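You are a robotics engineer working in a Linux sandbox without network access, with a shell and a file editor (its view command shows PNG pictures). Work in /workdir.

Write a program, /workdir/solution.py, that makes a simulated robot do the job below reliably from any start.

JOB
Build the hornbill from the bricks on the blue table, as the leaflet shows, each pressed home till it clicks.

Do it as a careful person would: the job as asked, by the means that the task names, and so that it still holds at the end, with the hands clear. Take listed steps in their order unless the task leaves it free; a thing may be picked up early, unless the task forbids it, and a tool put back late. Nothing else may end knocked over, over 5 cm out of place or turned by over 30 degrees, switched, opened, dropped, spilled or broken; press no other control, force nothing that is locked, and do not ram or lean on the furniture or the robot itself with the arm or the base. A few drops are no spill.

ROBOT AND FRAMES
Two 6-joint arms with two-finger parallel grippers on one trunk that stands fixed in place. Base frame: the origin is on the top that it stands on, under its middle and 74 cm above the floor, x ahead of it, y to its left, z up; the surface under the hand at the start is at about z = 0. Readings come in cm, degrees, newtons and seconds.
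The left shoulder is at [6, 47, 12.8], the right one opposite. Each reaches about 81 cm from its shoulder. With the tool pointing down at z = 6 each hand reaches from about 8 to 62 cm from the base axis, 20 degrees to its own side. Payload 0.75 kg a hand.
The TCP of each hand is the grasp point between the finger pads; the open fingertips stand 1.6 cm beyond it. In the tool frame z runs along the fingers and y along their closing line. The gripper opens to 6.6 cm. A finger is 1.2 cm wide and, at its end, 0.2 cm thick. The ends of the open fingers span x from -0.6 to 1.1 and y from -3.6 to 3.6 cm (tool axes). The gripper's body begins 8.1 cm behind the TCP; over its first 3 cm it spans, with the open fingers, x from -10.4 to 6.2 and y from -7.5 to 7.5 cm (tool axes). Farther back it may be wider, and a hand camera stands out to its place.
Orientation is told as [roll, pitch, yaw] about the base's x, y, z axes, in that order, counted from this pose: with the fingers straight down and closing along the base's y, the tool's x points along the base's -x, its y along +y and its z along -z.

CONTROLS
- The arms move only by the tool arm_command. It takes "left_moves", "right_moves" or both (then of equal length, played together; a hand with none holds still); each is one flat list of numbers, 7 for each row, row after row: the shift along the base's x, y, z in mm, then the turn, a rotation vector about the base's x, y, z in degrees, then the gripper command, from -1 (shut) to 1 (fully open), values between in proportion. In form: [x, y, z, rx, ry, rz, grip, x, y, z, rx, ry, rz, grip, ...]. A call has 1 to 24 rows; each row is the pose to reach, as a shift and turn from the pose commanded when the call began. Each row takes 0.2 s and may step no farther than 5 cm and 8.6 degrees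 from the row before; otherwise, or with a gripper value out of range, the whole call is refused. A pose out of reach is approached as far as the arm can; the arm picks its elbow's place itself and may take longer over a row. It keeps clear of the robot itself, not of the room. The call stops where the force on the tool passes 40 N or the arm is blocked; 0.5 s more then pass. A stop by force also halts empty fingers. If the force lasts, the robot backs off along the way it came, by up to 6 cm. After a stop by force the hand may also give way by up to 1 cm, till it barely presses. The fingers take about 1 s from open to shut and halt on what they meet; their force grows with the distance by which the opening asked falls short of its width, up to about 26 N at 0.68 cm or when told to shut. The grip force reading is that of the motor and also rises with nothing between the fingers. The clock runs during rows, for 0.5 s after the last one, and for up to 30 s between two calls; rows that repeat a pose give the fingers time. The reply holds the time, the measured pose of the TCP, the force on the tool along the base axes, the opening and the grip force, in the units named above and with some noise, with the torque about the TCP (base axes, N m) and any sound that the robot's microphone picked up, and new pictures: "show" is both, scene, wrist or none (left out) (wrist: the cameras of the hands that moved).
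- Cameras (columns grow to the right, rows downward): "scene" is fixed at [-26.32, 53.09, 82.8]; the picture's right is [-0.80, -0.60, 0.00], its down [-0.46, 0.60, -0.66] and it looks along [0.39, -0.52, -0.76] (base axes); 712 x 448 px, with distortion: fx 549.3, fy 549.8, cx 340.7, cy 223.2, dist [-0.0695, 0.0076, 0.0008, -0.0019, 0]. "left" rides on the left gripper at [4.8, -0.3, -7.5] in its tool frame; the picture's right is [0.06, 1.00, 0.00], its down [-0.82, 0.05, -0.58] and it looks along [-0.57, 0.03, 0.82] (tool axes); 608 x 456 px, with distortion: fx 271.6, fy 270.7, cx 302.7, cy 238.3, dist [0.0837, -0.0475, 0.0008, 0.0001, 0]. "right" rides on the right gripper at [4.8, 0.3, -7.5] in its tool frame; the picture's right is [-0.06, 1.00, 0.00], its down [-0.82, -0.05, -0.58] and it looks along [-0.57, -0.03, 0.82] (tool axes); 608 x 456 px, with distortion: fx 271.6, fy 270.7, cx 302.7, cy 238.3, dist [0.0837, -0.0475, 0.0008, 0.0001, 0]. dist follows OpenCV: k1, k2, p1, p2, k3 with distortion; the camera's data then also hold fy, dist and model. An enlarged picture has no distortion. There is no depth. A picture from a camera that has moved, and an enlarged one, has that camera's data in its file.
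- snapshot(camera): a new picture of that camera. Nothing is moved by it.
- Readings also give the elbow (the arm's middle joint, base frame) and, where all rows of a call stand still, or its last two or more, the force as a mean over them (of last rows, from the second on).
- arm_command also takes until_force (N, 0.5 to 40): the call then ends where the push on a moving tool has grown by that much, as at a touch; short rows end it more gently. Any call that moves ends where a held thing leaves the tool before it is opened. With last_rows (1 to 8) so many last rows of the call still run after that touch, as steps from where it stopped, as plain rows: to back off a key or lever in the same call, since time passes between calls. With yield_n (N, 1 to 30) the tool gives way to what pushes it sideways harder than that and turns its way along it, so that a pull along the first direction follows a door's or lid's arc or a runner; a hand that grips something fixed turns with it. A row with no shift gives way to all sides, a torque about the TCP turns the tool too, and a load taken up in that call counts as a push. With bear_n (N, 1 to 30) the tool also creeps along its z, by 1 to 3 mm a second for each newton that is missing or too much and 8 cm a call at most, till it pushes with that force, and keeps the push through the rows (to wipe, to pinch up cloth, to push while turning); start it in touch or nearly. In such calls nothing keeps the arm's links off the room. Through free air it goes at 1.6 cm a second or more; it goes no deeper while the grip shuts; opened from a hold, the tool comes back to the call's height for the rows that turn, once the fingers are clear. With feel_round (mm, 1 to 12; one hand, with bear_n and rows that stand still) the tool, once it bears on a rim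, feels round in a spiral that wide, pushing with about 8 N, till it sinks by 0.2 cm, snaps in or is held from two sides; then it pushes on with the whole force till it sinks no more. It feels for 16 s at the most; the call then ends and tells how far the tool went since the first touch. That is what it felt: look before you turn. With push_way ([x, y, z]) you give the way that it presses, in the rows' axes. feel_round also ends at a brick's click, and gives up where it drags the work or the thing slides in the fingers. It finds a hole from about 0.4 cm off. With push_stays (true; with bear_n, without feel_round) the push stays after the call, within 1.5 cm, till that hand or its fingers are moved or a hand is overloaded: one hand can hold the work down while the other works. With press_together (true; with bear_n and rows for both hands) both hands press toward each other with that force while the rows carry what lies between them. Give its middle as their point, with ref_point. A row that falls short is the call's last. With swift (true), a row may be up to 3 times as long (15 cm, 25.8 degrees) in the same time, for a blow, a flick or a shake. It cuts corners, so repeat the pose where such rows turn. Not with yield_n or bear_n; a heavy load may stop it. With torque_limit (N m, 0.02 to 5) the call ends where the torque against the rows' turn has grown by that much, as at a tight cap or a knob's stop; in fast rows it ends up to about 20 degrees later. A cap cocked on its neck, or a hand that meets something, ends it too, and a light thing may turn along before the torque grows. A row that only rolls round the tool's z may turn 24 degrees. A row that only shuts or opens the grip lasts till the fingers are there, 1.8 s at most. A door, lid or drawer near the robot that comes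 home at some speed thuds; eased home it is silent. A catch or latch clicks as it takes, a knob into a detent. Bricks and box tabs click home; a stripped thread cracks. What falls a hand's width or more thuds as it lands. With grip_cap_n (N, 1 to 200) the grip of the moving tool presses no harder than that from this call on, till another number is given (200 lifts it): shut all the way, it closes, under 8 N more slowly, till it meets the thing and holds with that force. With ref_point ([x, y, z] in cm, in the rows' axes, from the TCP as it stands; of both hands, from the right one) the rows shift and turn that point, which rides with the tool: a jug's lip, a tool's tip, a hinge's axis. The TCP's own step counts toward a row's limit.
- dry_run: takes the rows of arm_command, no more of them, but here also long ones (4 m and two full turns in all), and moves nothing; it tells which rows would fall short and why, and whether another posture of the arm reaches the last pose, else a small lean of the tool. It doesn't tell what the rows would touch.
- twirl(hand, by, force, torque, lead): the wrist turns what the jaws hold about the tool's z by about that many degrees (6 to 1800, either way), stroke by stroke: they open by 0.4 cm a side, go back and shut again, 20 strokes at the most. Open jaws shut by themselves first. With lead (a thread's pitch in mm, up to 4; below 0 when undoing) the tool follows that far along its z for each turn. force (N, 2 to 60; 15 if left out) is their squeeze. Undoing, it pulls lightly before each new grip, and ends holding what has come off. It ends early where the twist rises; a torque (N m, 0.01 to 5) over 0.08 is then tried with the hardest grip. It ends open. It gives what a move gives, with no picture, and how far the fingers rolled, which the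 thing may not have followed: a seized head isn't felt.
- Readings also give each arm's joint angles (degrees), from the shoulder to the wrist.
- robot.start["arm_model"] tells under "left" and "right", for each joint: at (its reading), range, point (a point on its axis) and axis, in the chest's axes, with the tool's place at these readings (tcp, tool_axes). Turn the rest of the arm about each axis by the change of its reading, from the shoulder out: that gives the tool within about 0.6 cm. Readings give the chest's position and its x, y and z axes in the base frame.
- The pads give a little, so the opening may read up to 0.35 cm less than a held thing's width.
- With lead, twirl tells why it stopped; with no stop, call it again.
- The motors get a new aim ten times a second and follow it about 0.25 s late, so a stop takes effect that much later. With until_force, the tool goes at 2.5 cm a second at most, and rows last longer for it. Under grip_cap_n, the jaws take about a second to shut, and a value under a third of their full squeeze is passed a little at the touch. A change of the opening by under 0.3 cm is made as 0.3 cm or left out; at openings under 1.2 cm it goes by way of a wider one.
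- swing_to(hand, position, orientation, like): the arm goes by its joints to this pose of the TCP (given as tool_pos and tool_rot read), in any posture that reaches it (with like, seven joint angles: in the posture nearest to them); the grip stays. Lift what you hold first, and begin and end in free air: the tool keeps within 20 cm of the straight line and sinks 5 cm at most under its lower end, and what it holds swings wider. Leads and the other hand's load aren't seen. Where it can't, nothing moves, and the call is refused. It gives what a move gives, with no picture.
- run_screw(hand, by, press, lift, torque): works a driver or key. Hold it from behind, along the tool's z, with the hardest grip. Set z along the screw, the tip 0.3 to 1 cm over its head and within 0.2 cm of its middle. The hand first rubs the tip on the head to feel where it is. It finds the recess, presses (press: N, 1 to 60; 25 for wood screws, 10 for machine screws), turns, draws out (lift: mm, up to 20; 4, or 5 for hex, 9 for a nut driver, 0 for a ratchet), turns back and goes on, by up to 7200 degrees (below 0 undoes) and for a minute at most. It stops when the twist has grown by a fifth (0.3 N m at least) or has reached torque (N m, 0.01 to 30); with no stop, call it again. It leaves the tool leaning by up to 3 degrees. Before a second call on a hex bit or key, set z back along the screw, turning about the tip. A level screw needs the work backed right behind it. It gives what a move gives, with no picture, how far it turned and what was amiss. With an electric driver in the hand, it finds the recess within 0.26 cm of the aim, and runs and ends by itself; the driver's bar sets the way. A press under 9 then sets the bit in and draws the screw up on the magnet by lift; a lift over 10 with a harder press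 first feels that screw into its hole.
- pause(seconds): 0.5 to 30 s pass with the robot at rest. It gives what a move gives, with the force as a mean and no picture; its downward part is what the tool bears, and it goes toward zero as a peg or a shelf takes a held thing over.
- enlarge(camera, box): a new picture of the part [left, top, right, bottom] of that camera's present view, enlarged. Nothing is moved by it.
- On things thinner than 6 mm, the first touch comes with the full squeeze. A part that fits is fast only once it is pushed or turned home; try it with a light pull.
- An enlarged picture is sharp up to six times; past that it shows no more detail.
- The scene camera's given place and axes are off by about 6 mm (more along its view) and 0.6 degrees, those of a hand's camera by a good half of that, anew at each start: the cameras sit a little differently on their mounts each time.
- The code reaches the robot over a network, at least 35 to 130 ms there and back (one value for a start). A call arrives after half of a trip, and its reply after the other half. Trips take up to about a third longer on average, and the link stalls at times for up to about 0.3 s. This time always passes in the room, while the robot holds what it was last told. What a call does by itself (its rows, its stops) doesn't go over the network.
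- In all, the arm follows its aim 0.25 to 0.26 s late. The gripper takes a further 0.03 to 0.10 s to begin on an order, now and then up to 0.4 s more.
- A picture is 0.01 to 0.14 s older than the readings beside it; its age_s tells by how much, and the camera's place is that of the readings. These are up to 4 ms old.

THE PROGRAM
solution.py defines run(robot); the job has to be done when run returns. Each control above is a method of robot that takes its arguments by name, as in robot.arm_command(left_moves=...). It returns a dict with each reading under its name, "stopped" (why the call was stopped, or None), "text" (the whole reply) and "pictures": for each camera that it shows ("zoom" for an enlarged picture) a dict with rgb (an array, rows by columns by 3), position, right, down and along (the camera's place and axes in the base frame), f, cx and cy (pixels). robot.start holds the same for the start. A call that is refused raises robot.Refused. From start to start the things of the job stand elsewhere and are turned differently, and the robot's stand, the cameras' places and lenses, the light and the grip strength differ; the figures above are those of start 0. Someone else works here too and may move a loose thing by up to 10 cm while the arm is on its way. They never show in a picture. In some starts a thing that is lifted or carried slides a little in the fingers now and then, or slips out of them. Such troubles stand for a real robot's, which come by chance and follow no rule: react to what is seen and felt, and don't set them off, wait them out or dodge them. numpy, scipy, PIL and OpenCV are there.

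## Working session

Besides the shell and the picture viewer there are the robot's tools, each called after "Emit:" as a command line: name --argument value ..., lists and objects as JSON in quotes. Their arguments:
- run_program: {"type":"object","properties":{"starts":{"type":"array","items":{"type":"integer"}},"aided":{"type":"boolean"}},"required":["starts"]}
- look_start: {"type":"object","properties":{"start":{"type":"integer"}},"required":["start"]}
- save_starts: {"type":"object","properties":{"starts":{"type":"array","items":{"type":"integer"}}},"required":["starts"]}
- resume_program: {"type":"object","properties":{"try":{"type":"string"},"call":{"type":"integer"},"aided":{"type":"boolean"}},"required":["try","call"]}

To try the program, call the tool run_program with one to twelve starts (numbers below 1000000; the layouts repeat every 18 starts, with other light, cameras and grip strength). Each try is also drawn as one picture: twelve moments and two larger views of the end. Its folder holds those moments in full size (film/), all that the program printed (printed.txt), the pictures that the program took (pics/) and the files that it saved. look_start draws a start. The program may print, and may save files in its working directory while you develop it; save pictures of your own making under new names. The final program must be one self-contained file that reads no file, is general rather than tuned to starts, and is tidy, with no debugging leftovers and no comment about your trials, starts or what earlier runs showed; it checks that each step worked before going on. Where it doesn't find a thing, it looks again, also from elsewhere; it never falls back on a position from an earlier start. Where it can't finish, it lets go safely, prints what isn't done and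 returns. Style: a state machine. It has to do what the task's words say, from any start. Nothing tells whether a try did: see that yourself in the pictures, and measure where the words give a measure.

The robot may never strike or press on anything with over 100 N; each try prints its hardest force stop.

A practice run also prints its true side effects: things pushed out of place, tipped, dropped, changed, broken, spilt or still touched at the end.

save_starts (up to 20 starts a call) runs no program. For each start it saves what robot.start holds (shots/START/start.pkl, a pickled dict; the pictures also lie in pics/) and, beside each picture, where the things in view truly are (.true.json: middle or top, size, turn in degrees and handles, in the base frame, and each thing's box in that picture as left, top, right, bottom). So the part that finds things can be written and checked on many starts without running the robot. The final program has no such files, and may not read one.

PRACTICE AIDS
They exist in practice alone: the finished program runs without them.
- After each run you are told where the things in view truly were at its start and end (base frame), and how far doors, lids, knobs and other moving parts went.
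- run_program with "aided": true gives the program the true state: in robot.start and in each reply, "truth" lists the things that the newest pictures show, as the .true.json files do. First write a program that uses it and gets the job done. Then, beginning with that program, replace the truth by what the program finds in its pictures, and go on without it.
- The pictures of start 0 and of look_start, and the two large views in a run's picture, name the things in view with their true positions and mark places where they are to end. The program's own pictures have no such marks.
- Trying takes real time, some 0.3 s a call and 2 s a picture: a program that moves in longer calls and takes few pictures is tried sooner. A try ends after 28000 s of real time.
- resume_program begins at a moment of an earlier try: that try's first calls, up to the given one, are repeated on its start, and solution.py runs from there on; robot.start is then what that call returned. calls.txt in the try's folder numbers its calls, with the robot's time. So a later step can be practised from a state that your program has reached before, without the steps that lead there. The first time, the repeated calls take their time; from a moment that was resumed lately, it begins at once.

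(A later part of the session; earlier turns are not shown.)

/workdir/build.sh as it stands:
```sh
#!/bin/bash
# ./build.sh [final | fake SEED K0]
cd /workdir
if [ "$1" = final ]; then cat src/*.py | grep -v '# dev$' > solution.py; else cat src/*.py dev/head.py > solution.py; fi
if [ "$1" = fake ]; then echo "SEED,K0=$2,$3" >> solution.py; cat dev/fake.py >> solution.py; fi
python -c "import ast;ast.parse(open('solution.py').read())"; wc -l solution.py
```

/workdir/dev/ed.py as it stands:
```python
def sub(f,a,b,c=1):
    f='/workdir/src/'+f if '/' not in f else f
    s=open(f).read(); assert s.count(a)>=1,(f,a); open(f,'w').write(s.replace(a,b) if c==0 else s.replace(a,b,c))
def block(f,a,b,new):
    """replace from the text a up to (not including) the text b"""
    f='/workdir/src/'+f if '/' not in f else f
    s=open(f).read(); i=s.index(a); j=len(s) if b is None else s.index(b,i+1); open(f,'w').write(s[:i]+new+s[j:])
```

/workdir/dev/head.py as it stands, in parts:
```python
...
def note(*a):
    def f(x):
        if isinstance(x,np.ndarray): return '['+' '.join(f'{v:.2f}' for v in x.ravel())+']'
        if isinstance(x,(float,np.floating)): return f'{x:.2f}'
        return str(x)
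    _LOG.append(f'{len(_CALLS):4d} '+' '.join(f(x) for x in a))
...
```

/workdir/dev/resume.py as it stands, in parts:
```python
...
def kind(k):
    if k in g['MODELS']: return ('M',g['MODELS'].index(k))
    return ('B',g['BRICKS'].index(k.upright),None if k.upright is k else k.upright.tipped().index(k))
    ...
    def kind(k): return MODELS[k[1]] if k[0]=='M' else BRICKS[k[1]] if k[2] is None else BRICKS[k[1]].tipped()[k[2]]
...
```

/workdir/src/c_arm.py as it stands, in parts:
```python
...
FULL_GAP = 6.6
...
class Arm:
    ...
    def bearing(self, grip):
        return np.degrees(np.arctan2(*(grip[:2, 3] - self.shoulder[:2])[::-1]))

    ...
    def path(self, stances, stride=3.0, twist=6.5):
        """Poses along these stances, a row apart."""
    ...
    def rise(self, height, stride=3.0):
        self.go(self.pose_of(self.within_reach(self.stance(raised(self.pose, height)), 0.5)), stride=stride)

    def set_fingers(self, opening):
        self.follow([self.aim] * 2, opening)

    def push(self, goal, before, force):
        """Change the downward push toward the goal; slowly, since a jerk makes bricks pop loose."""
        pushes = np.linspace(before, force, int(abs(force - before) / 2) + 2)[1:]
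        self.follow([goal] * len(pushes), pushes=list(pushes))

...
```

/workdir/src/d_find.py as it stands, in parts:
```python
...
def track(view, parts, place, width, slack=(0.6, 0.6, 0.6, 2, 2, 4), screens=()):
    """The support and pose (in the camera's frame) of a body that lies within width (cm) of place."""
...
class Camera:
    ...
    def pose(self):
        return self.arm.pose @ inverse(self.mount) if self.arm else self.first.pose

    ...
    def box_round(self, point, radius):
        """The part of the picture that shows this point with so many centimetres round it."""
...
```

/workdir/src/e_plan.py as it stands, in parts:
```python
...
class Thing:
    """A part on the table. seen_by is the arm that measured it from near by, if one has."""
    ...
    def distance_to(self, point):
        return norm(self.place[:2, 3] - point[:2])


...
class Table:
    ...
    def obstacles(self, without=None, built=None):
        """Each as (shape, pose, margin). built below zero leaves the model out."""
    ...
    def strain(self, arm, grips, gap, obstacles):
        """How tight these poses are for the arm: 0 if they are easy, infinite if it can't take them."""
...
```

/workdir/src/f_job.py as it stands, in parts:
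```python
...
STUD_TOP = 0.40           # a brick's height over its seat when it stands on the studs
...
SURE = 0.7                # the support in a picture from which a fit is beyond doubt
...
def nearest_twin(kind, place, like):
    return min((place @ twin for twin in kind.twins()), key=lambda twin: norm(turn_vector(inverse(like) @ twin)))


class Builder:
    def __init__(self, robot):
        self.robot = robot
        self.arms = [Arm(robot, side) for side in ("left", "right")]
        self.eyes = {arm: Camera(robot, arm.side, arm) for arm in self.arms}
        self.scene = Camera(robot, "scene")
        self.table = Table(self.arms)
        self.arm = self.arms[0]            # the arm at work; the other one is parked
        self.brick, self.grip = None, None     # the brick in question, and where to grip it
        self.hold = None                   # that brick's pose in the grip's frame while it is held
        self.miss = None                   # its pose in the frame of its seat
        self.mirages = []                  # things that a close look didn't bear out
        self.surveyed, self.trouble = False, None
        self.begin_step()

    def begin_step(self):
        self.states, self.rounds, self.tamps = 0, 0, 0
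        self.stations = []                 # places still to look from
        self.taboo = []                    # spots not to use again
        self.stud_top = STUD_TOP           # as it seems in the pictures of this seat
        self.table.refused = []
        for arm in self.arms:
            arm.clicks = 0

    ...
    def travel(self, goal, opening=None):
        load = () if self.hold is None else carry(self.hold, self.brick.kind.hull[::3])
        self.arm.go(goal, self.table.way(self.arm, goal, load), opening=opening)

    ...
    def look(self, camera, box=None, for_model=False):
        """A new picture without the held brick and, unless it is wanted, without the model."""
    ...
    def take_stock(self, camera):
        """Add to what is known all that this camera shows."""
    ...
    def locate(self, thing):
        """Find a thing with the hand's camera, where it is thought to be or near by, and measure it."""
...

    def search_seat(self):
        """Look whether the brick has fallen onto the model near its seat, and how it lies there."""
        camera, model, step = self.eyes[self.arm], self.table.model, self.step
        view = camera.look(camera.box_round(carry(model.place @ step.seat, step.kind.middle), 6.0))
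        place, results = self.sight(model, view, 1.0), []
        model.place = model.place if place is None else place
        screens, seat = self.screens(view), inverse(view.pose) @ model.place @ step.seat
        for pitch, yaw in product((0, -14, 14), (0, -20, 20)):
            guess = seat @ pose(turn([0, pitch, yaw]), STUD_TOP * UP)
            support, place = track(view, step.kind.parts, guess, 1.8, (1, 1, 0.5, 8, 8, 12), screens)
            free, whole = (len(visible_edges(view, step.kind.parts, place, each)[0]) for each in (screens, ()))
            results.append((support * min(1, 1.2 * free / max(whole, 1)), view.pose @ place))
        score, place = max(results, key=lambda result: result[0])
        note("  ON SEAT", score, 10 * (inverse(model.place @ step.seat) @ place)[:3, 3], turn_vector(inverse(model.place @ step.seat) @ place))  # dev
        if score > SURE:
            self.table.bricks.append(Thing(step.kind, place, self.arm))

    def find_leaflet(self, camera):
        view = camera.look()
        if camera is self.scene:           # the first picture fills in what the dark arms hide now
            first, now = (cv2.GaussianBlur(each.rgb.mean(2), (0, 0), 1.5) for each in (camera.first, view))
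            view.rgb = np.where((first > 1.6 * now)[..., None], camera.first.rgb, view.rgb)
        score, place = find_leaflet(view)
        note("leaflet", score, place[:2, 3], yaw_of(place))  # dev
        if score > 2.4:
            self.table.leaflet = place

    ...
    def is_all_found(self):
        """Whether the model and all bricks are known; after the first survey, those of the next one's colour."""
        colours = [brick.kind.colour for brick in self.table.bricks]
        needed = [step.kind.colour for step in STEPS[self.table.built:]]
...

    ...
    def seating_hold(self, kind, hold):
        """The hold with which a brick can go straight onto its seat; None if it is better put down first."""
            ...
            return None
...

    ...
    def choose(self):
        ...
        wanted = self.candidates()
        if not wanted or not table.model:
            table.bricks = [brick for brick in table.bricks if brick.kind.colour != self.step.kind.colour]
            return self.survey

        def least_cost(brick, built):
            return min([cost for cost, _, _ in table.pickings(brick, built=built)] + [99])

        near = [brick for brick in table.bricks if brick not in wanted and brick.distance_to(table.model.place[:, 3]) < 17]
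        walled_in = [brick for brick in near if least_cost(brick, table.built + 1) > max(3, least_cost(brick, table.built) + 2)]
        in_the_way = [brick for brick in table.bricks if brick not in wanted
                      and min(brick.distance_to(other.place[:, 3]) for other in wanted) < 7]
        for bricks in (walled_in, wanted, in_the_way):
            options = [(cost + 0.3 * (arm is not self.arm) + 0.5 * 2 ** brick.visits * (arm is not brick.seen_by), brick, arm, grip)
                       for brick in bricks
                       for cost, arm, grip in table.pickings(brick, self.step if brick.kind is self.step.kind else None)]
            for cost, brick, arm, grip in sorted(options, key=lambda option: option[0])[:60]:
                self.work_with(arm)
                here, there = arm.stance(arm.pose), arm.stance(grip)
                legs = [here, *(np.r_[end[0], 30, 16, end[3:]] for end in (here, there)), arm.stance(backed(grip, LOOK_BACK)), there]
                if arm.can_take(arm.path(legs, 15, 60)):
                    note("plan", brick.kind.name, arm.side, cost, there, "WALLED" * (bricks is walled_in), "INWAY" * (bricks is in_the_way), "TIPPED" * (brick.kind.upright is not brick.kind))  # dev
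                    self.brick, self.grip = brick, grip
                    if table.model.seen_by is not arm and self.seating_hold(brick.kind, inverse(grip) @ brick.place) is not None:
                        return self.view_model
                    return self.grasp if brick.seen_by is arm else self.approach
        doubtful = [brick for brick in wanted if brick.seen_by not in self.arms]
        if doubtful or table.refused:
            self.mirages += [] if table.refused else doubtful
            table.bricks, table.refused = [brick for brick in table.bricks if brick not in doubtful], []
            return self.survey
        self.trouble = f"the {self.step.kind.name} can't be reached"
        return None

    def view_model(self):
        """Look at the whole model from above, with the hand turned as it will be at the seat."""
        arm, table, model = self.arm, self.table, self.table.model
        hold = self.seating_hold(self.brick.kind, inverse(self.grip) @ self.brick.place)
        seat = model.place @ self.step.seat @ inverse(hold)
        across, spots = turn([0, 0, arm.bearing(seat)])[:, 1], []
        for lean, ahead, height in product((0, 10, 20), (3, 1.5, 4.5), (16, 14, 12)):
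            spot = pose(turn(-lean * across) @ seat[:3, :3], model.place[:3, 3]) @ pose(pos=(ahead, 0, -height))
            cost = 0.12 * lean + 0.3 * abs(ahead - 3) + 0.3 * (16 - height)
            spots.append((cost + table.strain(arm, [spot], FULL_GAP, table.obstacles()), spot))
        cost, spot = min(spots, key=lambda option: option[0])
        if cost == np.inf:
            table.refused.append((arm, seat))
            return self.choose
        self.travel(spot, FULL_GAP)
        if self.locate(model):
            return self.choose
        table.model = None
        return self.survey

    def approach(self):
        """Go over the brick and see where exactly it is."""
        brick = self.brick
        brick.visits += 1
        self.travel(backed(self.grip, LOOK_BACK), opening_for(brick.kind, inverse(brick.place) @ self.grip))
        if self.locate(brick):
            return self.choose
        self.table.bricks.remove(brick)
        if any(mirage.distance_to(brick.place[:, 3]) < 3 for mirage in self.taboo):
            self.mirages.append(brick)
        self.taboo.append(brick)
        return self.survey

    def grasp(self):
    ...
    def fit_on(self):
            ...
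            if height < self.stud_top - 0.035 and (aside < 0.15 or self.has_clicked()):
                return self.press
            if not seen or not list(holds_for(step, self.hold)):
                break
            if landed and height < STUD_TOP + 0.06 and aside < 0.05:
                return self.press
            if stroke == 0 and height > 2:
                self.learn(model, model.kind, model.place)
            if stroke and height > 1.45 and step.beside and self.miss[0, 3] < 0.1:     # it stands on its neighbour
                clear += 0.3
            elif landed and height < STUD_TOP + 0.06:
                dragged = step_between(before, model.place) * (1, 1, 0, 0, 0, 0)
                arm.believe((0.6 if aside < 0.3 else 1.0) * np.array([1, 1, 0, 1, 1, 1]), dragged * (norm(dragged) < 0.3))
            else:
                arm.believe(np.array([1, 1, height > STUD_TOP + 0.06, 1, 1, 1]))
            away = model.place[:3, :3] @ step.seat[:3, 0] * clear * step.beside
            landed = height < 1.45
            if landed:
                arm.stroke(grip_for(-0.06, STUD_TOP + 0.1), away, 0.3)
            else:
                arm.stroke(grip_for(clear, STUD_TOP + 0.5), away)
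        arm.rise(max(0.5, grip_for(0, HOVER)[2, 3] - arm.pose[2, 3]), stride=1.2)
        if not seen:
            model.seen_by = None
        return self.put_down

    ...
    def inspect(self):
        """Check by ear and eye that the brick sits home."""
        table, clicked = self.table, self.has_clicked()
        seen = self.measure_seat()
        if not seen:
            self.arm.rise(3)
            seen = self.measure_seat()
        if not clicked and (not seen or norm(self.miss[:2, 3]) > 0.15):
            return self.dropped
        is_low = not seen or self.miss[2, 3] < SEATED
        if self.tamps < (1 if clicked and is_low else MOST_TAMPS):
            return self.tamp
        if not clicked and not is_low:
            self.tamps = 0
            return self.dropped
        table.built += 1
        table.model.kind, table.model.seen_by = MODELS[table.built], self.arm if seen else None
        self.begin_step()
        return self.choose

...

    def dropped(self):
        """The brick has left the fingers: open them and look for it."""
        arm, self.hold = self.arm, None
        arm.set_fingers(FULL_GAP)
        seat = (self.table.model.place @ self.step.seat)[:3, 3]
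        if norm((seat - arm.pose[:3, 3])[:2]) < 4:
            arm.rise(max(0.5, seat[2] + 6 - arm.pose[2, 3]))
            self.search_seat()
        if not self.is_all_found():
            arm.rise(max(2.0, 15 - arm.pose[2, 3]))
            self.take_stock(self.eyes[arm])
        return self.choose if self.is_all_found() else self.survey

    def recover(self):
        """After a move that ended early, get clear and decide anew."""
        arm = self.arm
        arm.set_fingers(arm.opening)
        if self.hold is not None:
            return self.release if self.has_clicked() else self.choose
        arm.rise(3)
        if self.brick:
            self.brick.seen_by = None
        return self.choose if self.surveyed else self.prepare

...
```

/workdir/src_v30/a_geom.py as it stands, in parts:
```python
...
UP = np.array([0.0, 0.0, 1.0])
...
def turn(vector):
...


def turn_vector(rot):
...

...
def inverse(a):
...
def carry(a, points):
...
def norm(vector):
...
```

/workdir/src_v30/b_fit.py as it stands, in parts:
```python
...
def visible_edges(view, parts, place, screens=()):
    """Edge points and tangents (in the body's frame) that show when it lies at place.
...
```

```bash
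cd /workdir && for s in 2 4; do echo == $s; python dev/sum.py 33 $s | tail -2; grep -h "FAKE\|ON SEAT" runs/033_start$s/log.txt | tail -4; done; grep -h FAKE runs/033_*/log.txt | wc -l
```

```text
== 2
[640] step 7: <bla2x2b/R 1.22> app gr fit. HALT@660(fake slip: the held thing left the tool) DROP@660 app gr fit... pr click15. H0.85/-0.48 TAMP@698 click30 H0.83/-0.64
[707] step 8: <yel2x3s/R 1.21> app gr fit. HALT@728(fake slip: the held thing left the tool) DROP@728 SURV@735
 659 FAKE 6 [0.96 0.38 1.92] [0.64 -0.43 1.09]
 663   ON SEAT 0.47 [-4.51 -2.71 -8.09] [-6.87 3.38 -1.66]
 727 FAKE 7 [1.11 -0.11 2.31] [-0.35 -0.15 0.51]
 731   ON SEAT 0.39 [-15.49 -5.33 -6.57] [-8.26 25.00 -7.07]
== 4
[252] step 5: <bla2x2b/R 0.50> app gr fit. HALT@274(fake slip: the held thing left the tool) DROP@274 app gr fit. PUT@308 vm app gr fit.. HALT@341(row 5 (right hand): the force on the tool passed its limit a) REC@341 fit... PUT@350 app gr fit. PUT@375 vm app gr fit. PUT@406 vm app gr fit... HALT@440(row 6 (right hand): the force on the tool passed its limit a) REC@440 H0.31/23.14 H0.34/23.14 TAMP@447 click30 H0.27/23.14 H0.25/23.14
[458] step 6: <bla2x2s/L 4.80> app gr PUT@475 <bla2x2s/R 1.24> vm app gr fit HALT@518(fake slip: the held thing left the tool) DROP@518 app gr fit.. PUT@544 vm app gr fit. PUT@574 vm app gr fit. PUT@606 vm app gr fit.. PUT@637 vm app gr fit. PUT@667 vm app gr fit. PUT@705 vm app gr fit. PUT@737
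 273 FAKE 4 [0.00 -0.23 2.73] [-0.19 -0.36 0.44]
 277   ON SEAT 0.42 [-12.99 11.96 3.90] [5.24 11.94 -19.25]
 517 FAKE 5 [-6.05 1.07 8.48] [3.63 -2.02 -102.31]
56
```

```bash
cd /workdir && awk '$1>=274 && $1<=458' runs/033_start4/log.txt | grep "seen.*0\.[4-9][0-9] \[\|plan\|HALT\|sight\|row\|MISS\|>>\|HOME" | cut -c1-125 | head -48; python dev/replay.py 33/4 v/a.png 4 400 277 279 307 319 338 340 343 439; python dev/replay.py 33/2 v/b.png 4 400 731-733 736-738 760-764;  awk '$1>=728' runs/033_start2/log.txt | grep "seen.*yellow" | cut -c1-125 | head
```

```text
 274 HALT fake slip: the held thing left the tool
 277   sight 0.17 [-0.40 -0.13 -0.67 0.22 -1.16 2.73]
 277   row 0.24
 280 seen right brown 2x4 brick [0.00 0.00 0.00] 0.09 [45.60 -8.91 0.44] 32.77 0.13
 281 seen right white 2x3 brick [0.00 0.00 0.00] 0.81 [42.76 55.81 0.07] 73.00 4.92
 282 seen right white 2x2 slope [0.00 0.00 0.00] 0.67 [47.62 54.38 0.26] 160.97 5.89
 285 seen right white 2x2 slope [0.00 0.00 0.00] 0.53 [17.83 -12.40 2.30] 50.04 0.17
 289 seen right black 2x2 brick [0.00 0.00 0.00] 0.80 [18.93 -11.08 4.40] 53.68 0.70
 290 seen right black 2x2 slope [0.00 0.00 0.00] 0.79 [15.63 -15.01 1.94] -129.69 1.66
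 291 seen right red 2x2 slope [0.00 0.00 0.00] 0.43 [45.87 -22.88 0.04] -6.69 6.03
 292 plan black 2x2 brick right 0.50 [42.58 20.68 0.75 22.21 0.00 0.00]   
 295 seen right black 2x2 brick [0.00 0.00 0.00] 0.82 [21.28 -32.64 -0.10] 63.15 0.40
 296 plan black 2x2 brick right 0.00 [43.21 20.93 0.75 19.94 0.00 0.00]   
 299   sight 0.91 [0.06 -0.05 -0.03 -0.31 -0.13 -0.49]
 301   sight 0.94 [0.08 -0.04 0.02 -0.03 -0.23 -0.27]
 307   sight 0.15 [0.08 -0.00 0.16 -1.08 -1.72 0.58]
 307   row 0.18
 307   MISS [-2.39 2.01 30.52] [0.67 0.63 -0.49] F [-2.60 -5.40 -0.40] lag [-2.55 -1.45 -9.71]
 318 plan black 2x2 brick right 0.50 [28.73 26.29 0.75 11.13 0.00 0.00]   
 322 seen right green base plate [0.00 0.00 0.00] 0.59 [17.81 -12.32 0.05] 49.90 0.70
 323 plan black 2x2 brick right 0.50 [28.73 26.29 0.75 11.13 0.00 0.00]   
 326 seen right black 2x2 brick [0.00 0.00 0.00] 0.83 [28.72 -34.02 -0.04] 40.25 0.51
 327 plan black 2x2 brick right 0.00 [29.76 26.10 0.75 10.49 0.00 0.00]   
 330   sight 0.89 [0.06 -0.11 0.00 -0.29 -0.02 -0.30]
 332   sight 0.94 [0.07 -0.00 -0.02 -0.21 -0.32 -0.20]
 338   sight 0.78 [-0.17 -0.12 0.13 -0.30 0.81 -0.33]
 338   MISS [-0.26 -1.25 34.57] [-0.95 0.11 0.32] F [-0.60 -5.10 -0.80] lag [0.37 -1.70 -4.37]
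 340   sight 0.68 [0.09 0.34 0.03 0.09 -0.18 -0.25]
 340   row 0.69
 340   MISS [4.64 -3.76 26.78] [0.89 0.77 0.27] F [0.90 -5.30 29.10] lag [7.10 4.59 17.65]
 341    >> ['stopped in row 5 (right hand): the force on the tool passed its limit at 44 N (the readings are from after the s
 341 HALT stopped in row 5 (right hand): the force on the tool passed its limit at 44 N (the readings are from after the stop
 345   sight 0.76 [0.01 0.02 -0.05 0.05 -0.05 0.08]
 345   MISS [-3.28 1.89 39.09] [0.11 2.85 -0.10] F [0.40 0.00 -3.00] lag [-3.37 -0.88 -1.62]
 347   sight 0.68 [0.15 0.53 -0.01 0.00 0.09 -0.21]
 347   row 0.67
 347   MISS [4.17 -5.25 27.24] [0.57 -0.83 -0.20] F [-0.20 -5.80 29.70] lag [8.50 5.03 17.94]
 349   sight 0.60 [0.00 0.20 -0.00 -0.01 0.05 0.01]
 349   row 0.56
 349   MISS [9.84 -3.84 26.75] [-1.21 13.33 -0.25] F [4.40 -4.40 33.40] lag [10.70 8.71 13.91]
 359 plan black 2x2 brick right 0.50 [63.20 50.90 0.75 16.44 0.00 0.00]   
 362 seen right black 2x2 brick [0.00 0.00 0.00] 0.85 [28.44 -1.54 -0.05] 80.76 0.46
 363 plan black 2x2 brick right 0.00 [63.71 50.66 0.75 17.05 0.00 0.00]   
 366   sight 0.91 [0.05 0.04 0.06 -0.03 -0.04 -0.40]
 368   sight 0.91 [0.04 0.01 -0.05 0.09 0.04 -0.08]
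 374   sight 0.50 [-0.68 -0.28 0.09 -2.22 1.59 0.17]
 374   row 0.47
 374   MISS [3.11 2.94 44.91] [-0.41 -1.15 -0.15] F [2.60 5.40 0.50] lag [-0.39 4.19 4.98]
 735 seen right yellow 2x3 slope [0.00 0.00 0.00] 0.80 [4.10 5.26 -0.14] -22.51 0.26
 860 seen right yellow 2x3 slope [0.00 0.00 0.00] 0.30 [3.82 4.94 0.38] -29.09 4.18
 875 seen right yellow 2x3 slope [0.00 0.00 0.00] 0.20 [13.58 5.29 -0.82] 165.21 0.12
 876 seen right yellow 2x3 slope [0.00 0.00 0.00] 0.14 [47.78 -32.79 0.73] -64.38 5.64Traceback (most recent call last):
  File "/workdir/dev/replay.py", line 60, in <module>
    im=cv2.imread(pic[n]); im=cv2.resize(im,(w,w*3//4),interpolation=cv2.INTER_AREA); cv2.putText(im,str(n),(4,16),0,0.55,(0,0,255),1,cv2.LINE_AA); ims.append(im)
                  ~~~^^^
KeyError: 319
```

View /workdir/v/a.png

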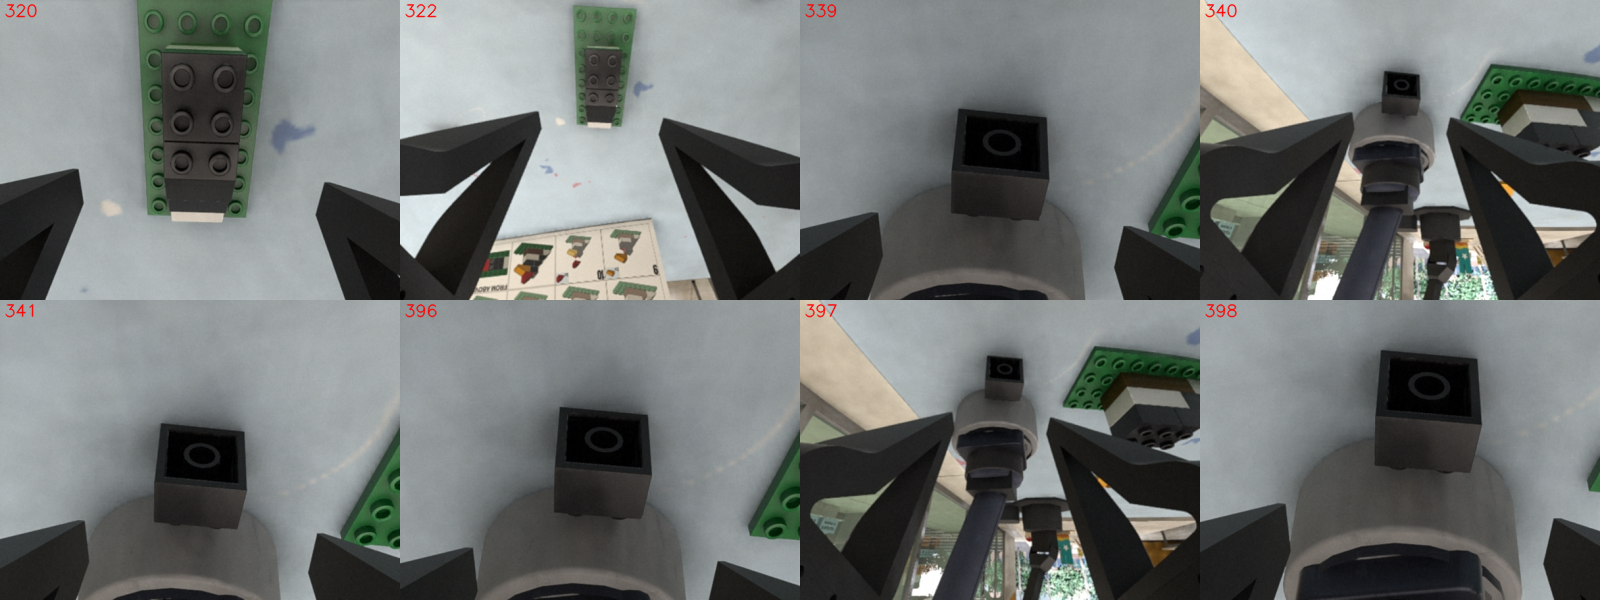

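View /workdir/v/b.png

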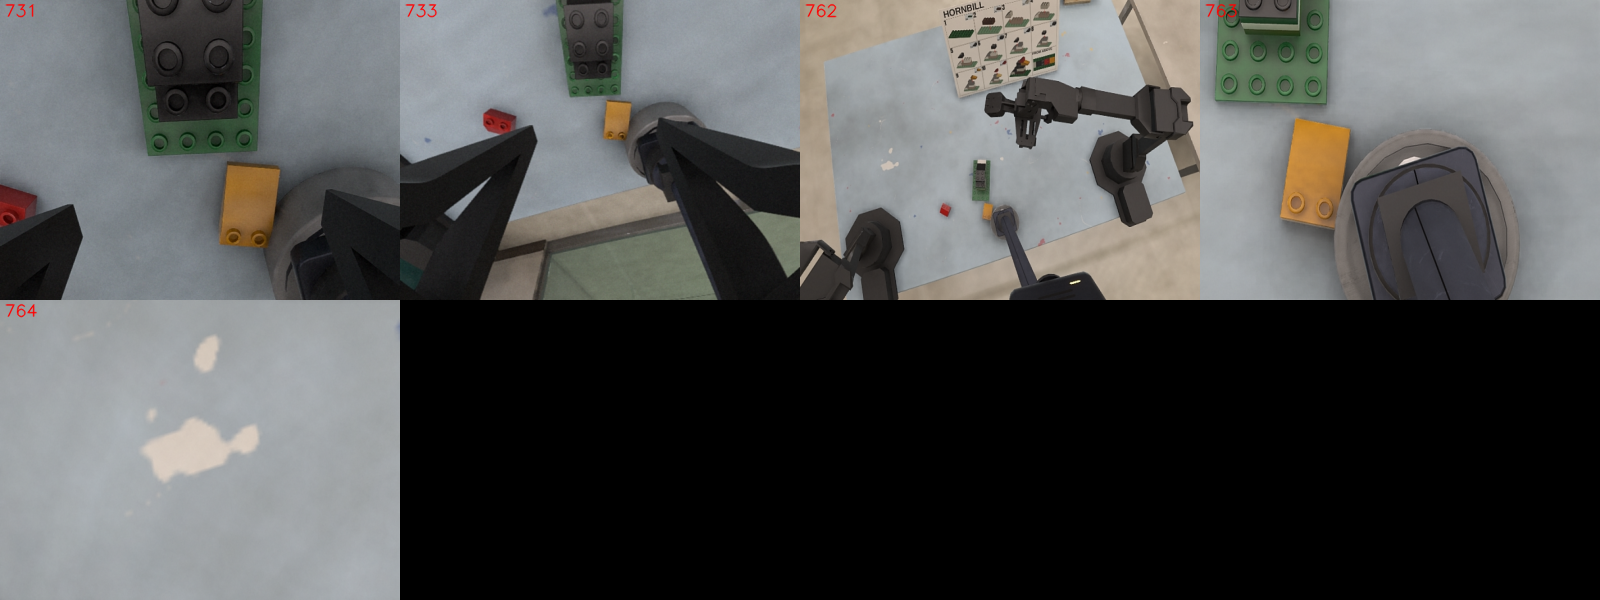

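```bash
cd /workdir && python dev/replay.py 33/4 v/a.png 4 400 265-279 307 322 338 340 436-439; sed -n 268,278p runs/033_start4/calls.txt | cut -c1-60;  awk '$1>=268 && $1<=277' runs/033_start4/log.txt | cut -c1-140
```

```text
268 303.7 s dry_run
269 306.1 s arm_command
270 306.1 s enlarge
271 307.6 s arm_command
272 308.8 s arm_command
273 310.4 s arm_command
274 311.3 s arm_command
275 313.1 s arm_command
276 314.1 s arm_command
277 314.2 s enlarge
278 317.5 s arm_command
 270   hold 0.91 [0.00 -0.00 -0.00 0.02 -0.05 0.02] [-0.05 0.01 0.63]
 270   sight 0.85 [-0.17 0.01 0.04 -0.29 0.39 0.26]
 270   MISS [4.19 0.24 46.36] [1.22 -1.97 0.32] F [3.10 5.50 -0.50] lag [0.16 4.40 6.61]
 270 learn green base plate [0.06 0.07 0.00] lean [-2.32 0.37 0.00] -0.16
 273 FAKE 4 [0.00 -0.23 2.73] [-0.19 -0.36 0.44]
 274 HALT fake slip: the held thing left the tool
 274 state dropped right 4
 277   sight 0.17 [-0.40 -0.13 -0.67 0.22 -1.16 2.73]
 277   row 0.24
 277   ON SEAT 0.42 [-12.99 11.96 3.90] [5.24 11.94 -19.25]
```

View /workdir/v/a.png

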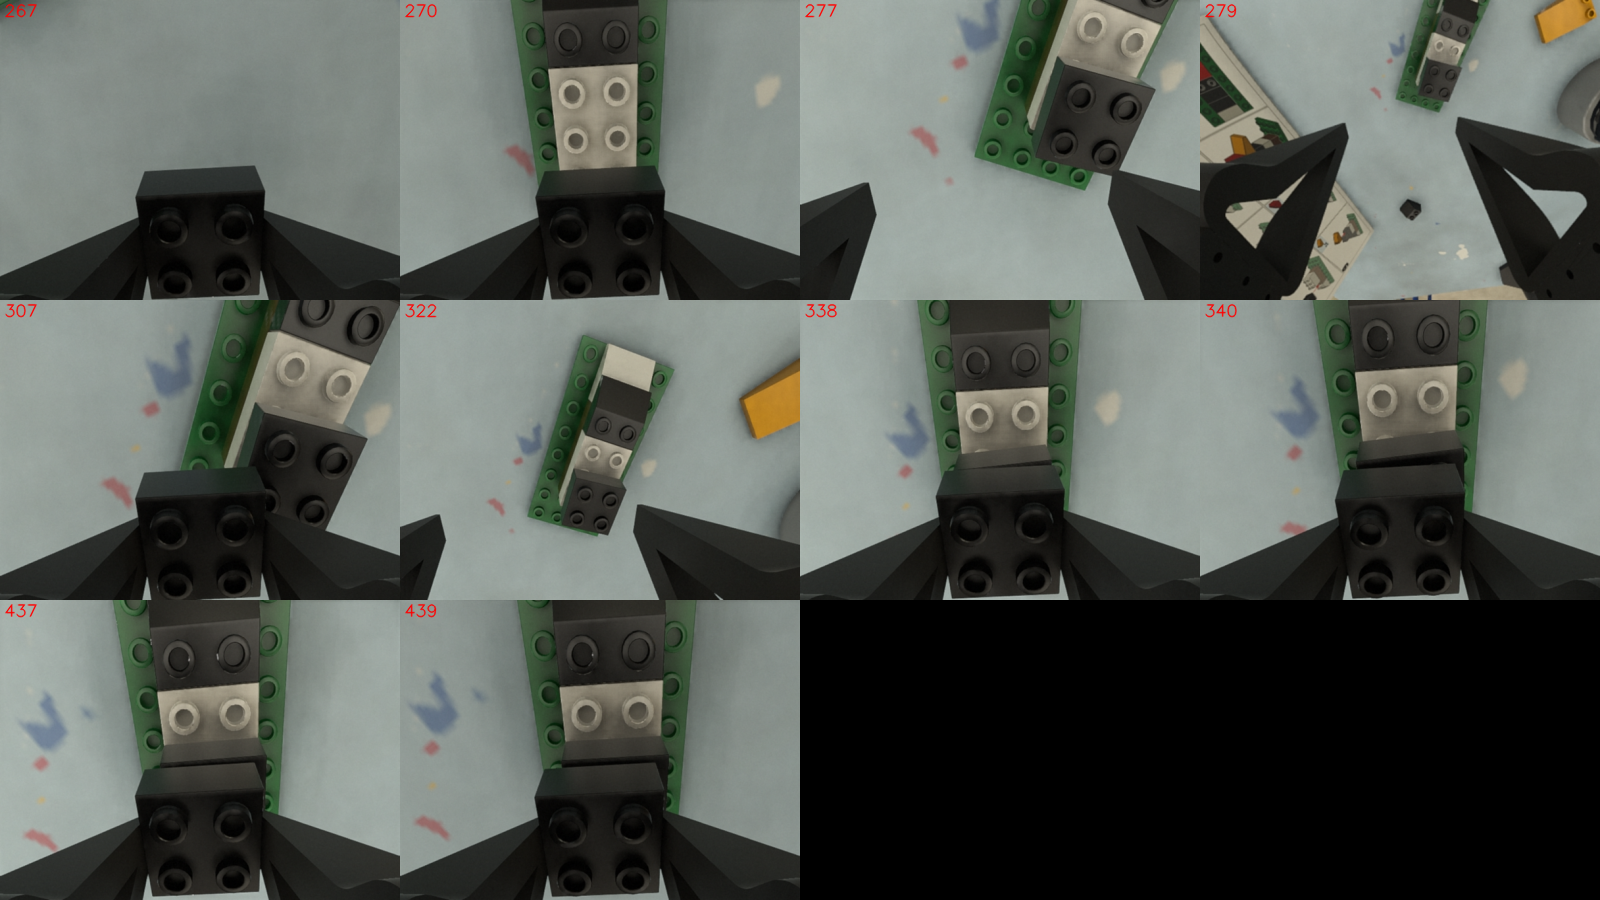

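```bash
cd /workdir && python - <<'E'
import sys; sys.path.insert(0,'dev')
from ed import *
F='f_job.py'
sub(F,'''        self.miss = None                   # its pose in the frame of its seat
''','''        self.miss = None                   # its pose in the frame of its seat
        self.facing = None                 # the grip's pose with that brick on its seat
''')
sub(F,'''        self.stations = []                 # places still to look from
''','''        self.stations = []                 # places still to look from
        self.is_seat_free = True           # after a drop, that has to be looked at
''')
block(F,'    def search_seat(self):','    def find_leaflet','''    def search_seat(self):
        """The brick, if it has fallen onto the model near its seat."""
        camera, model, step = self.eyes[self.arm], self.table.model, self.step
        view, results = camera.look(camera.box_round(carry(model.place @ step.seat, step.kind.middle), 6.0)), []
        screens, seat = self.screens(view), inverse(view.pose) @ model.place @ step.seat
        for pitch, yaw in product((0, -14, 14), (0, -20, 20)):
            guess = seat @ pose(turn([0, pitch, yaw]), STUD_TOP * UP)
            support, place = track(view, step.kind.parts, guess, 1.8, (1, 1, 0.5, 8, 8, 12), screens)
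            free, whole = (len(visible_edges(view, step.kind.parts, place, each)[0]) for each in (screens, ()))
            results.append((support * min(1, 1.2 * free / max(whole, 1)), view.pose @ place))
        score, place = max(results, key=lambda result: result[0])
        note("  ON SEAT", score, 10 * (inverse(model.place @ step.seat) @ place)[:3, 3], turn_vector(inverse(model.place @ step.seat) @ place))  # dev
        return Thing(step.kind, place, self.arm) if score > SURE else None

''')
sub(F,'''        near = [brick for brick in table.bricks if brick not in wanted and brick.distance_to(table.model.place[:, 3]) < 17]
''','''        on_model = [brick for brick in wanted if brick.distance_to(table.model.place[:, 3]) < 7]
        near = [brick for brick in table.bricks if brick not in wanted and brick.distance_to(table.model.place[:, 3]) < 17]
''')
sub(F,'for bricks in (walled_in, wanted, in_the_way):','for bricks in (on_model, walled_in, wanted, in_the_way):')
sub(F,'''                    if table.model.seen_by is not arm and self.seating_hold(brick.kind, inverse(grip) @ brick.place) is not None:
                        return self.view_model
''','''                    hold = self.seating_hold(brick.kind, inverse(grip) @ brick.place)
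                    if hold is not None and table.model.seen_by is not arm:
                        self.facing = table.model.place @ self.step.seat @ inverse(hold)
                        return self.view_model
''')
block(F,'    def view_model(self):','    def approach(self):','''    def view_model(self):
        """Look at the whole model from above, with the hand turned as it will be at the seat."""
        arm, table, model = self.arm, self.table, self.table.model
        across, spots = turn([0, 0, arm.bearing(self.facing)])[:, 1], []
        for lean, ahead, height in product((0, 10, 20), (3, 1.5, 4.5), (16, 14, 12)):
            spot = pose(turn(-lean * across) @ self.facing[:3, :3], model.place[:3, 3]) @ pose(pos=(ahead, 0, -height))
            cost = 0.12 * lean + 0.3 * abs(ahead - 3) + 0.3 * (16 - height)
            spots.append((cost + table.strain(arm, [spot], FULL_GAP, table.obstacles()), spot))
        cost, spot = min(spots, key=lambda option: option[0])
        if cost == np.inf:
            table.refused.append((arm, self.facing))
            return self.choose
        self.travel(spot, FULL_GAP)
        if self.locate(model):
            return self.choose if self.is_seat_free else self.view_seat
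        table.model = None
        return self.survey

    def view_seat(self):
        """See whether a brick lies loose on the seat; one that has slipped over the studs only needs a push."""
        table, brick = self.table, self.search_seat()
        self.is_seat_free = True
        if brick is None:
            return self.look_round
        table.bricks = [other for other in table.bricks if other.distance_to(brick.place[:, 3]) > 2.5]
        seat = table.model.place @ self.step.seat
        self.miss = inverse(seat) @ nearest_twin(brick.kind, brick.place, seat)
        if not self.tamps and norm(self.miss[:2, 3]) < 0.15 and self.miss[2, 3] < 0.3 and norm(turn_vector(self.miss)) < 6:
            return self.tamp
        table.bricks.append(brick)
        return self.choose

''')
block(F,'    def dropped(self):','    def recover(self):','''    def dropped(self):
        """The brick has left the fingers: get clear of it and look for it."""
        arm, model, self.hold = self.arm, self.table.model, None
        arm.rise(max(2.0, 15 - arm.pose[2, 3]))
        arm.set_fingers(FULL_GAP)
        if model.distance_to(arm.pose[:, 3]) > 9:
            return self.look_round
        self.facing, self.is_seat_free, model.seen_by = arm.pose, False, None
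        return self.view_model

    def look_round(self):
        """Look for a lost brick from where the hand is, then from elsewhere."""
        if not self.is_all_found():
            self.take_stock(self.eyes[self.arm])
        return self.choose if self.is_all_found() else self.survey

''')
sub(F,'''            if stroke and height > 1.45 and step.beside and self.miss[0, 3] < 0.1:     # it stands on its neighbour
                clear += 0.3
''','''            if stroke and height > 1.45:       # it stands on its neighbour, or the seat is taken
                clear += 0.3
                if clear > 1.0 + 0.6 * step.beside:
                    self.is_seat_free = False
                    break
''')
sub(F,'''        if not seen:
            model.seen_by = None
        return self.put_down''','''        if not (seen and self.is_seat_free):
            model.seen_by = None
        return self.put_down''')
sub(F,'''        if not clicked and not is_low:
            self.tamps = 0
            return self.dropped''','''        if not clicked and not is_low:
            return self.dropped''')
sub(F,'''        self.hold = None
        arm.set_fingers(5.0)
        arm.rise(3.2''','''        self.hold, self.tamps = None, 0
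        arm.set_fingers(5.0)
        arm.rise(3.2''')
E
grep -n "height > 1.45" -B8 -A18 src/f_job.py | head -50; grep -h "MISS" runs/030_*/log.txt runs/024_*/log.txt | awk '{gsub(/[\[\]]/,""); if ($5>14.5 && $5<30) print}' | cut -c1-110 | head -20
```

```text
560-            if height < self.stud_top - 0.035 and (aside < 0.15 or self.has_clicked()):
561-                return self.press
562-            if not seen or not list(holds_for(step, self.hold)):
563-                break
564-            if landed and height < STUD_TOP + 0.06 and aside < 0.05:
565-                return self.press
566-            if stroke == 0 and height > 2:
567-                self.learn(model, model.kind, model.place)
568:            if stroke and height > 1.45:       # it stands on its neighbour, or the seat is taken
569-                clear += 0.3
570-                if clear > 1.0 + 0.6 * step.beside:
571-                    self.is_seat_free = False
572-                    break
573-            elif landed and height < STUD_TOP + 0.06:
574-                dragged = step_between(before, model.place) * (1, 1, 0, 0, 0, 0)
575-                arm.believe((0.6 if aside < 0.3 else 1.0) * np.array([1, 1, 0, 1, 1, 1]), dragged * (norm(dragged) < 0.3))
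576-            else:
577-                arm.believe(np.array([1, 1, height > STUD_TOP + 0.06, 1, 1, 1]))
578-            away = model.place[:3, :3] @ step.seat[:3, 0] * clear * step.beside
579-            landed = height < 1.45
580-            if landed:
581-                arm.stroke(grip_for(-0.06, STUD_TOP + 0.1), away, 0.3)
582-            else:
583-                arm.stroke(grip_for(clear, STUD_TOP + 0.5), away)
584-        arm.rise(max(0.5, grip_for(0, HOVER)[2, 3] - arm.pose[2, 3]), stride=1.2)
585-        if not (seen and self.is_seat_free):
586-            model.seen_by = None
 323   MISS 2.46 4.22 28.20 3.10 -1.64 2.20 F -2.70 5.50 -0.80 lag 1.76 0.80 -4.59
  64   MISS 2.61 2.31 29.77 -1.66 0.36 -0.65 F 0.40 0.00 1.60 lag 1.52 2.17 -9.89
 414   MISS 4.70 2.41 29.76 -3.25 -0.43 -0.36 F -4.40 4.70 -0.90 lag 0.43 1.59 -7.41
 112   MISS 0.92 -2.23 27.69 1.41 -0.80 0.62 F -1.00 -1.00 1.00 lag -0.93 1.22 -11.36
 105   MISS 7.97 3.76 28.60 2.57 -1.16 -0.27 F -2.80 -5.60 0.20 lag 0.99 -3.04 -9.29
 193   MISS 11.71 -3.98 22.94 -2.05 -0.37 -0.65 F 1.10 -3.00 1.70 lag -1.86 -0.17 -14.36
 239   MISS 0.92 -1.72 26.62 -0.97 0.67 -1.08 F -3.20 -7.00 -0.80 lag 1.91 -1.63 -10.91
 287   MISS 10.27 0.67 29.03 -2.46 0.90 -0.47 F 1.40 -2.20 1.80 lag 1.36 -2.92 -7.37
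 327   MISS -0.84 -1.53 24.31 -3.20 1.59 -0.67 F -4.60 10.30 -2.20 lag -0.58 1.63 -13.72
 234   MISS 7.23 3.79 27.90 0.70 -2.79 -0.96 F -1.20 -9.00 0.00 lag 2.47 -0.76 -9.46
 407   MISS 15.24 -1.00 25.55 1.61 -1.62 1.33 F 1.10 5.60 1.40 lag -5.14 5.05 -14.03
 358   MISS 1.89 -1.48 26.18 -0.14 1.10 -0.20 F -1.60 -9.60 -1.00 lag 2.86 -0.55 -14.31
 444   MISS 7.99 0.02 28.79 -2.34 2.91 -1.28 F -1.10 0.70 1.20 lag 0.86 -0.91 -9.28
 526   MISS 9.74 0.59 29.93 -0.60 0.52 -0.91 F -2.20 -11.10 -2.60 lag 0.49 1.01 -10.50
 233   MISS 10.09 2.41 29.30 3.25 -1.21 -0.23 F -2.10 -4.90 -0.30 lag -1.88 -3.03 -9.43
 303   MISS 11.79 -1.43 28.66 -2.01 0.61 -0.97 F 1.00 -2.20 3.20 lag -0.99 -2.57 -11.42
 339   MISS 0.86 -2.36 29.52 -0.84 -0.02 -1.28 F -4.20 -9.10 -2.40 lag 2.10 -2.06 -11.20
 382   MISS 6.46 2.11 27.81 -2.90 1.38 -0.80 F 4.40 -10.60 0.10 lag 5.37 -1.96 -11.05
 426   MISS -2.68 0.59 25.52 -3.05 3.38 0.28 F -4.60 10.00 -1.80 lag 2.10 0.69 -11.05
  57   MISS 2.48 1.40 26.63 0.98 -1.35 1.65 F -1.70 -3.30 0.30 lag -1.62 -0.66 -12.06
```

```bash
cd /workdir && python - <<'E'
import glob,re
for f in sorted(glob.glob('/workdir/runs/03[03]_*/log.txt')+glob.glob('/workdir/runs/02[34]_*/log.txt')):
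    k=0
    for l in open(f):
        if 'state fit_on' in l: k=0
        if 'MISS' in l:
            h=float(re.search(r'\[(.*?)\]',l)[1].split()[2])
            if k and h>12.5: print(f[14:26],k,l.strip()[:110])
            k+=1
E
./build.sh
```

```text
023_start3/l 1 142   MISS [1.93 -1.83 12.69] [-0.01 0.64 -0.96] F [-2.00 -5.10 0.10] lag [2.07 3.72 4.15]
024_start18/ 1 235   MISS [0.10 -0.64 14.50] [-0.03 1.09 -0.66] F [-2.60 -5.80 0.80] lag [4.95 4.24 5.04]
024_start18/ 2 237   MISS [2.62 -0.15 14.33] [-0.11 1.23 -0.69] F [-2.90 -5.30 0.40] lag [5.01 3.79 5.42]
024_start18/ 1 384   MISS [7.67 -1.20 12.57] [0.28 -0.42 0.62] F [0.10 -0.50 1.20] lag [-2.29 0.49 3.60]
024_start22/ 1 392   MISS [7.69 4.05 13.80] [-0.32 -0.31 0.01] F [2.80 3.80 0.30] lag [-2.98 2.58 4.22]
024_start45/ 1 348   MISS [-3.30 5.20 13.64] [1.58 0.73 0.38] F [-0.40 -0.20 1.10] lag [2.13 5.64 4.64]
030_start108 1 107   MISS [1.74 -2.14 14.02] [0.03 0.95 -0.89] F [-2.30 -5.00 -0.20] lag [2.14 3.98 4.57]
030_start110 1 409   MISS [0.26 -1.67 14.46] [-0.69 0.18 -1.17] F [0.60 2.30 2.00] lag [5.83 -0.59 3.36]
033_start0/l 1 132   MISS [0.68 -1.28 13.35] [0.44 0.95 -0.93] F [-2.70 -5.90 0.50] lag [3.27 4.41 3.97]
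033_start4/l 1 340   MISS [4.64 -3.76 26.78] [0.89 0.77 0.27] F [0.90 -5.30 29.10] lag [7.10 4.59 17.65]
033_start4/l 1 347   MISS [4.17 -5.25 27.24] [0.57 -0.83 -0.20] F [-0.20 -5.80 29.70] lag [8.50 5.03 17.94]
033_start4/l 2 349   MISS [9.84 -3.84 26.75] [-1.21 13.33 -0.25] F [4.40 -4.40 33.40] lag [10.70 8.71 13.91]
033_start4/l 1 437   MISS [0.32 -4.16 22.94] [0.69 -0.56 -0.73] F [1.20 -3.30 23.20] lag [7.97 3.72 13.51]
033_start4/l 2 439   MISS [0.66 -4.31 23.14] [0.64 -0.41 0.21] F [1.10 -7.00 38.60] lag [4.37 3.55 13.09]
1904 solution.py
```

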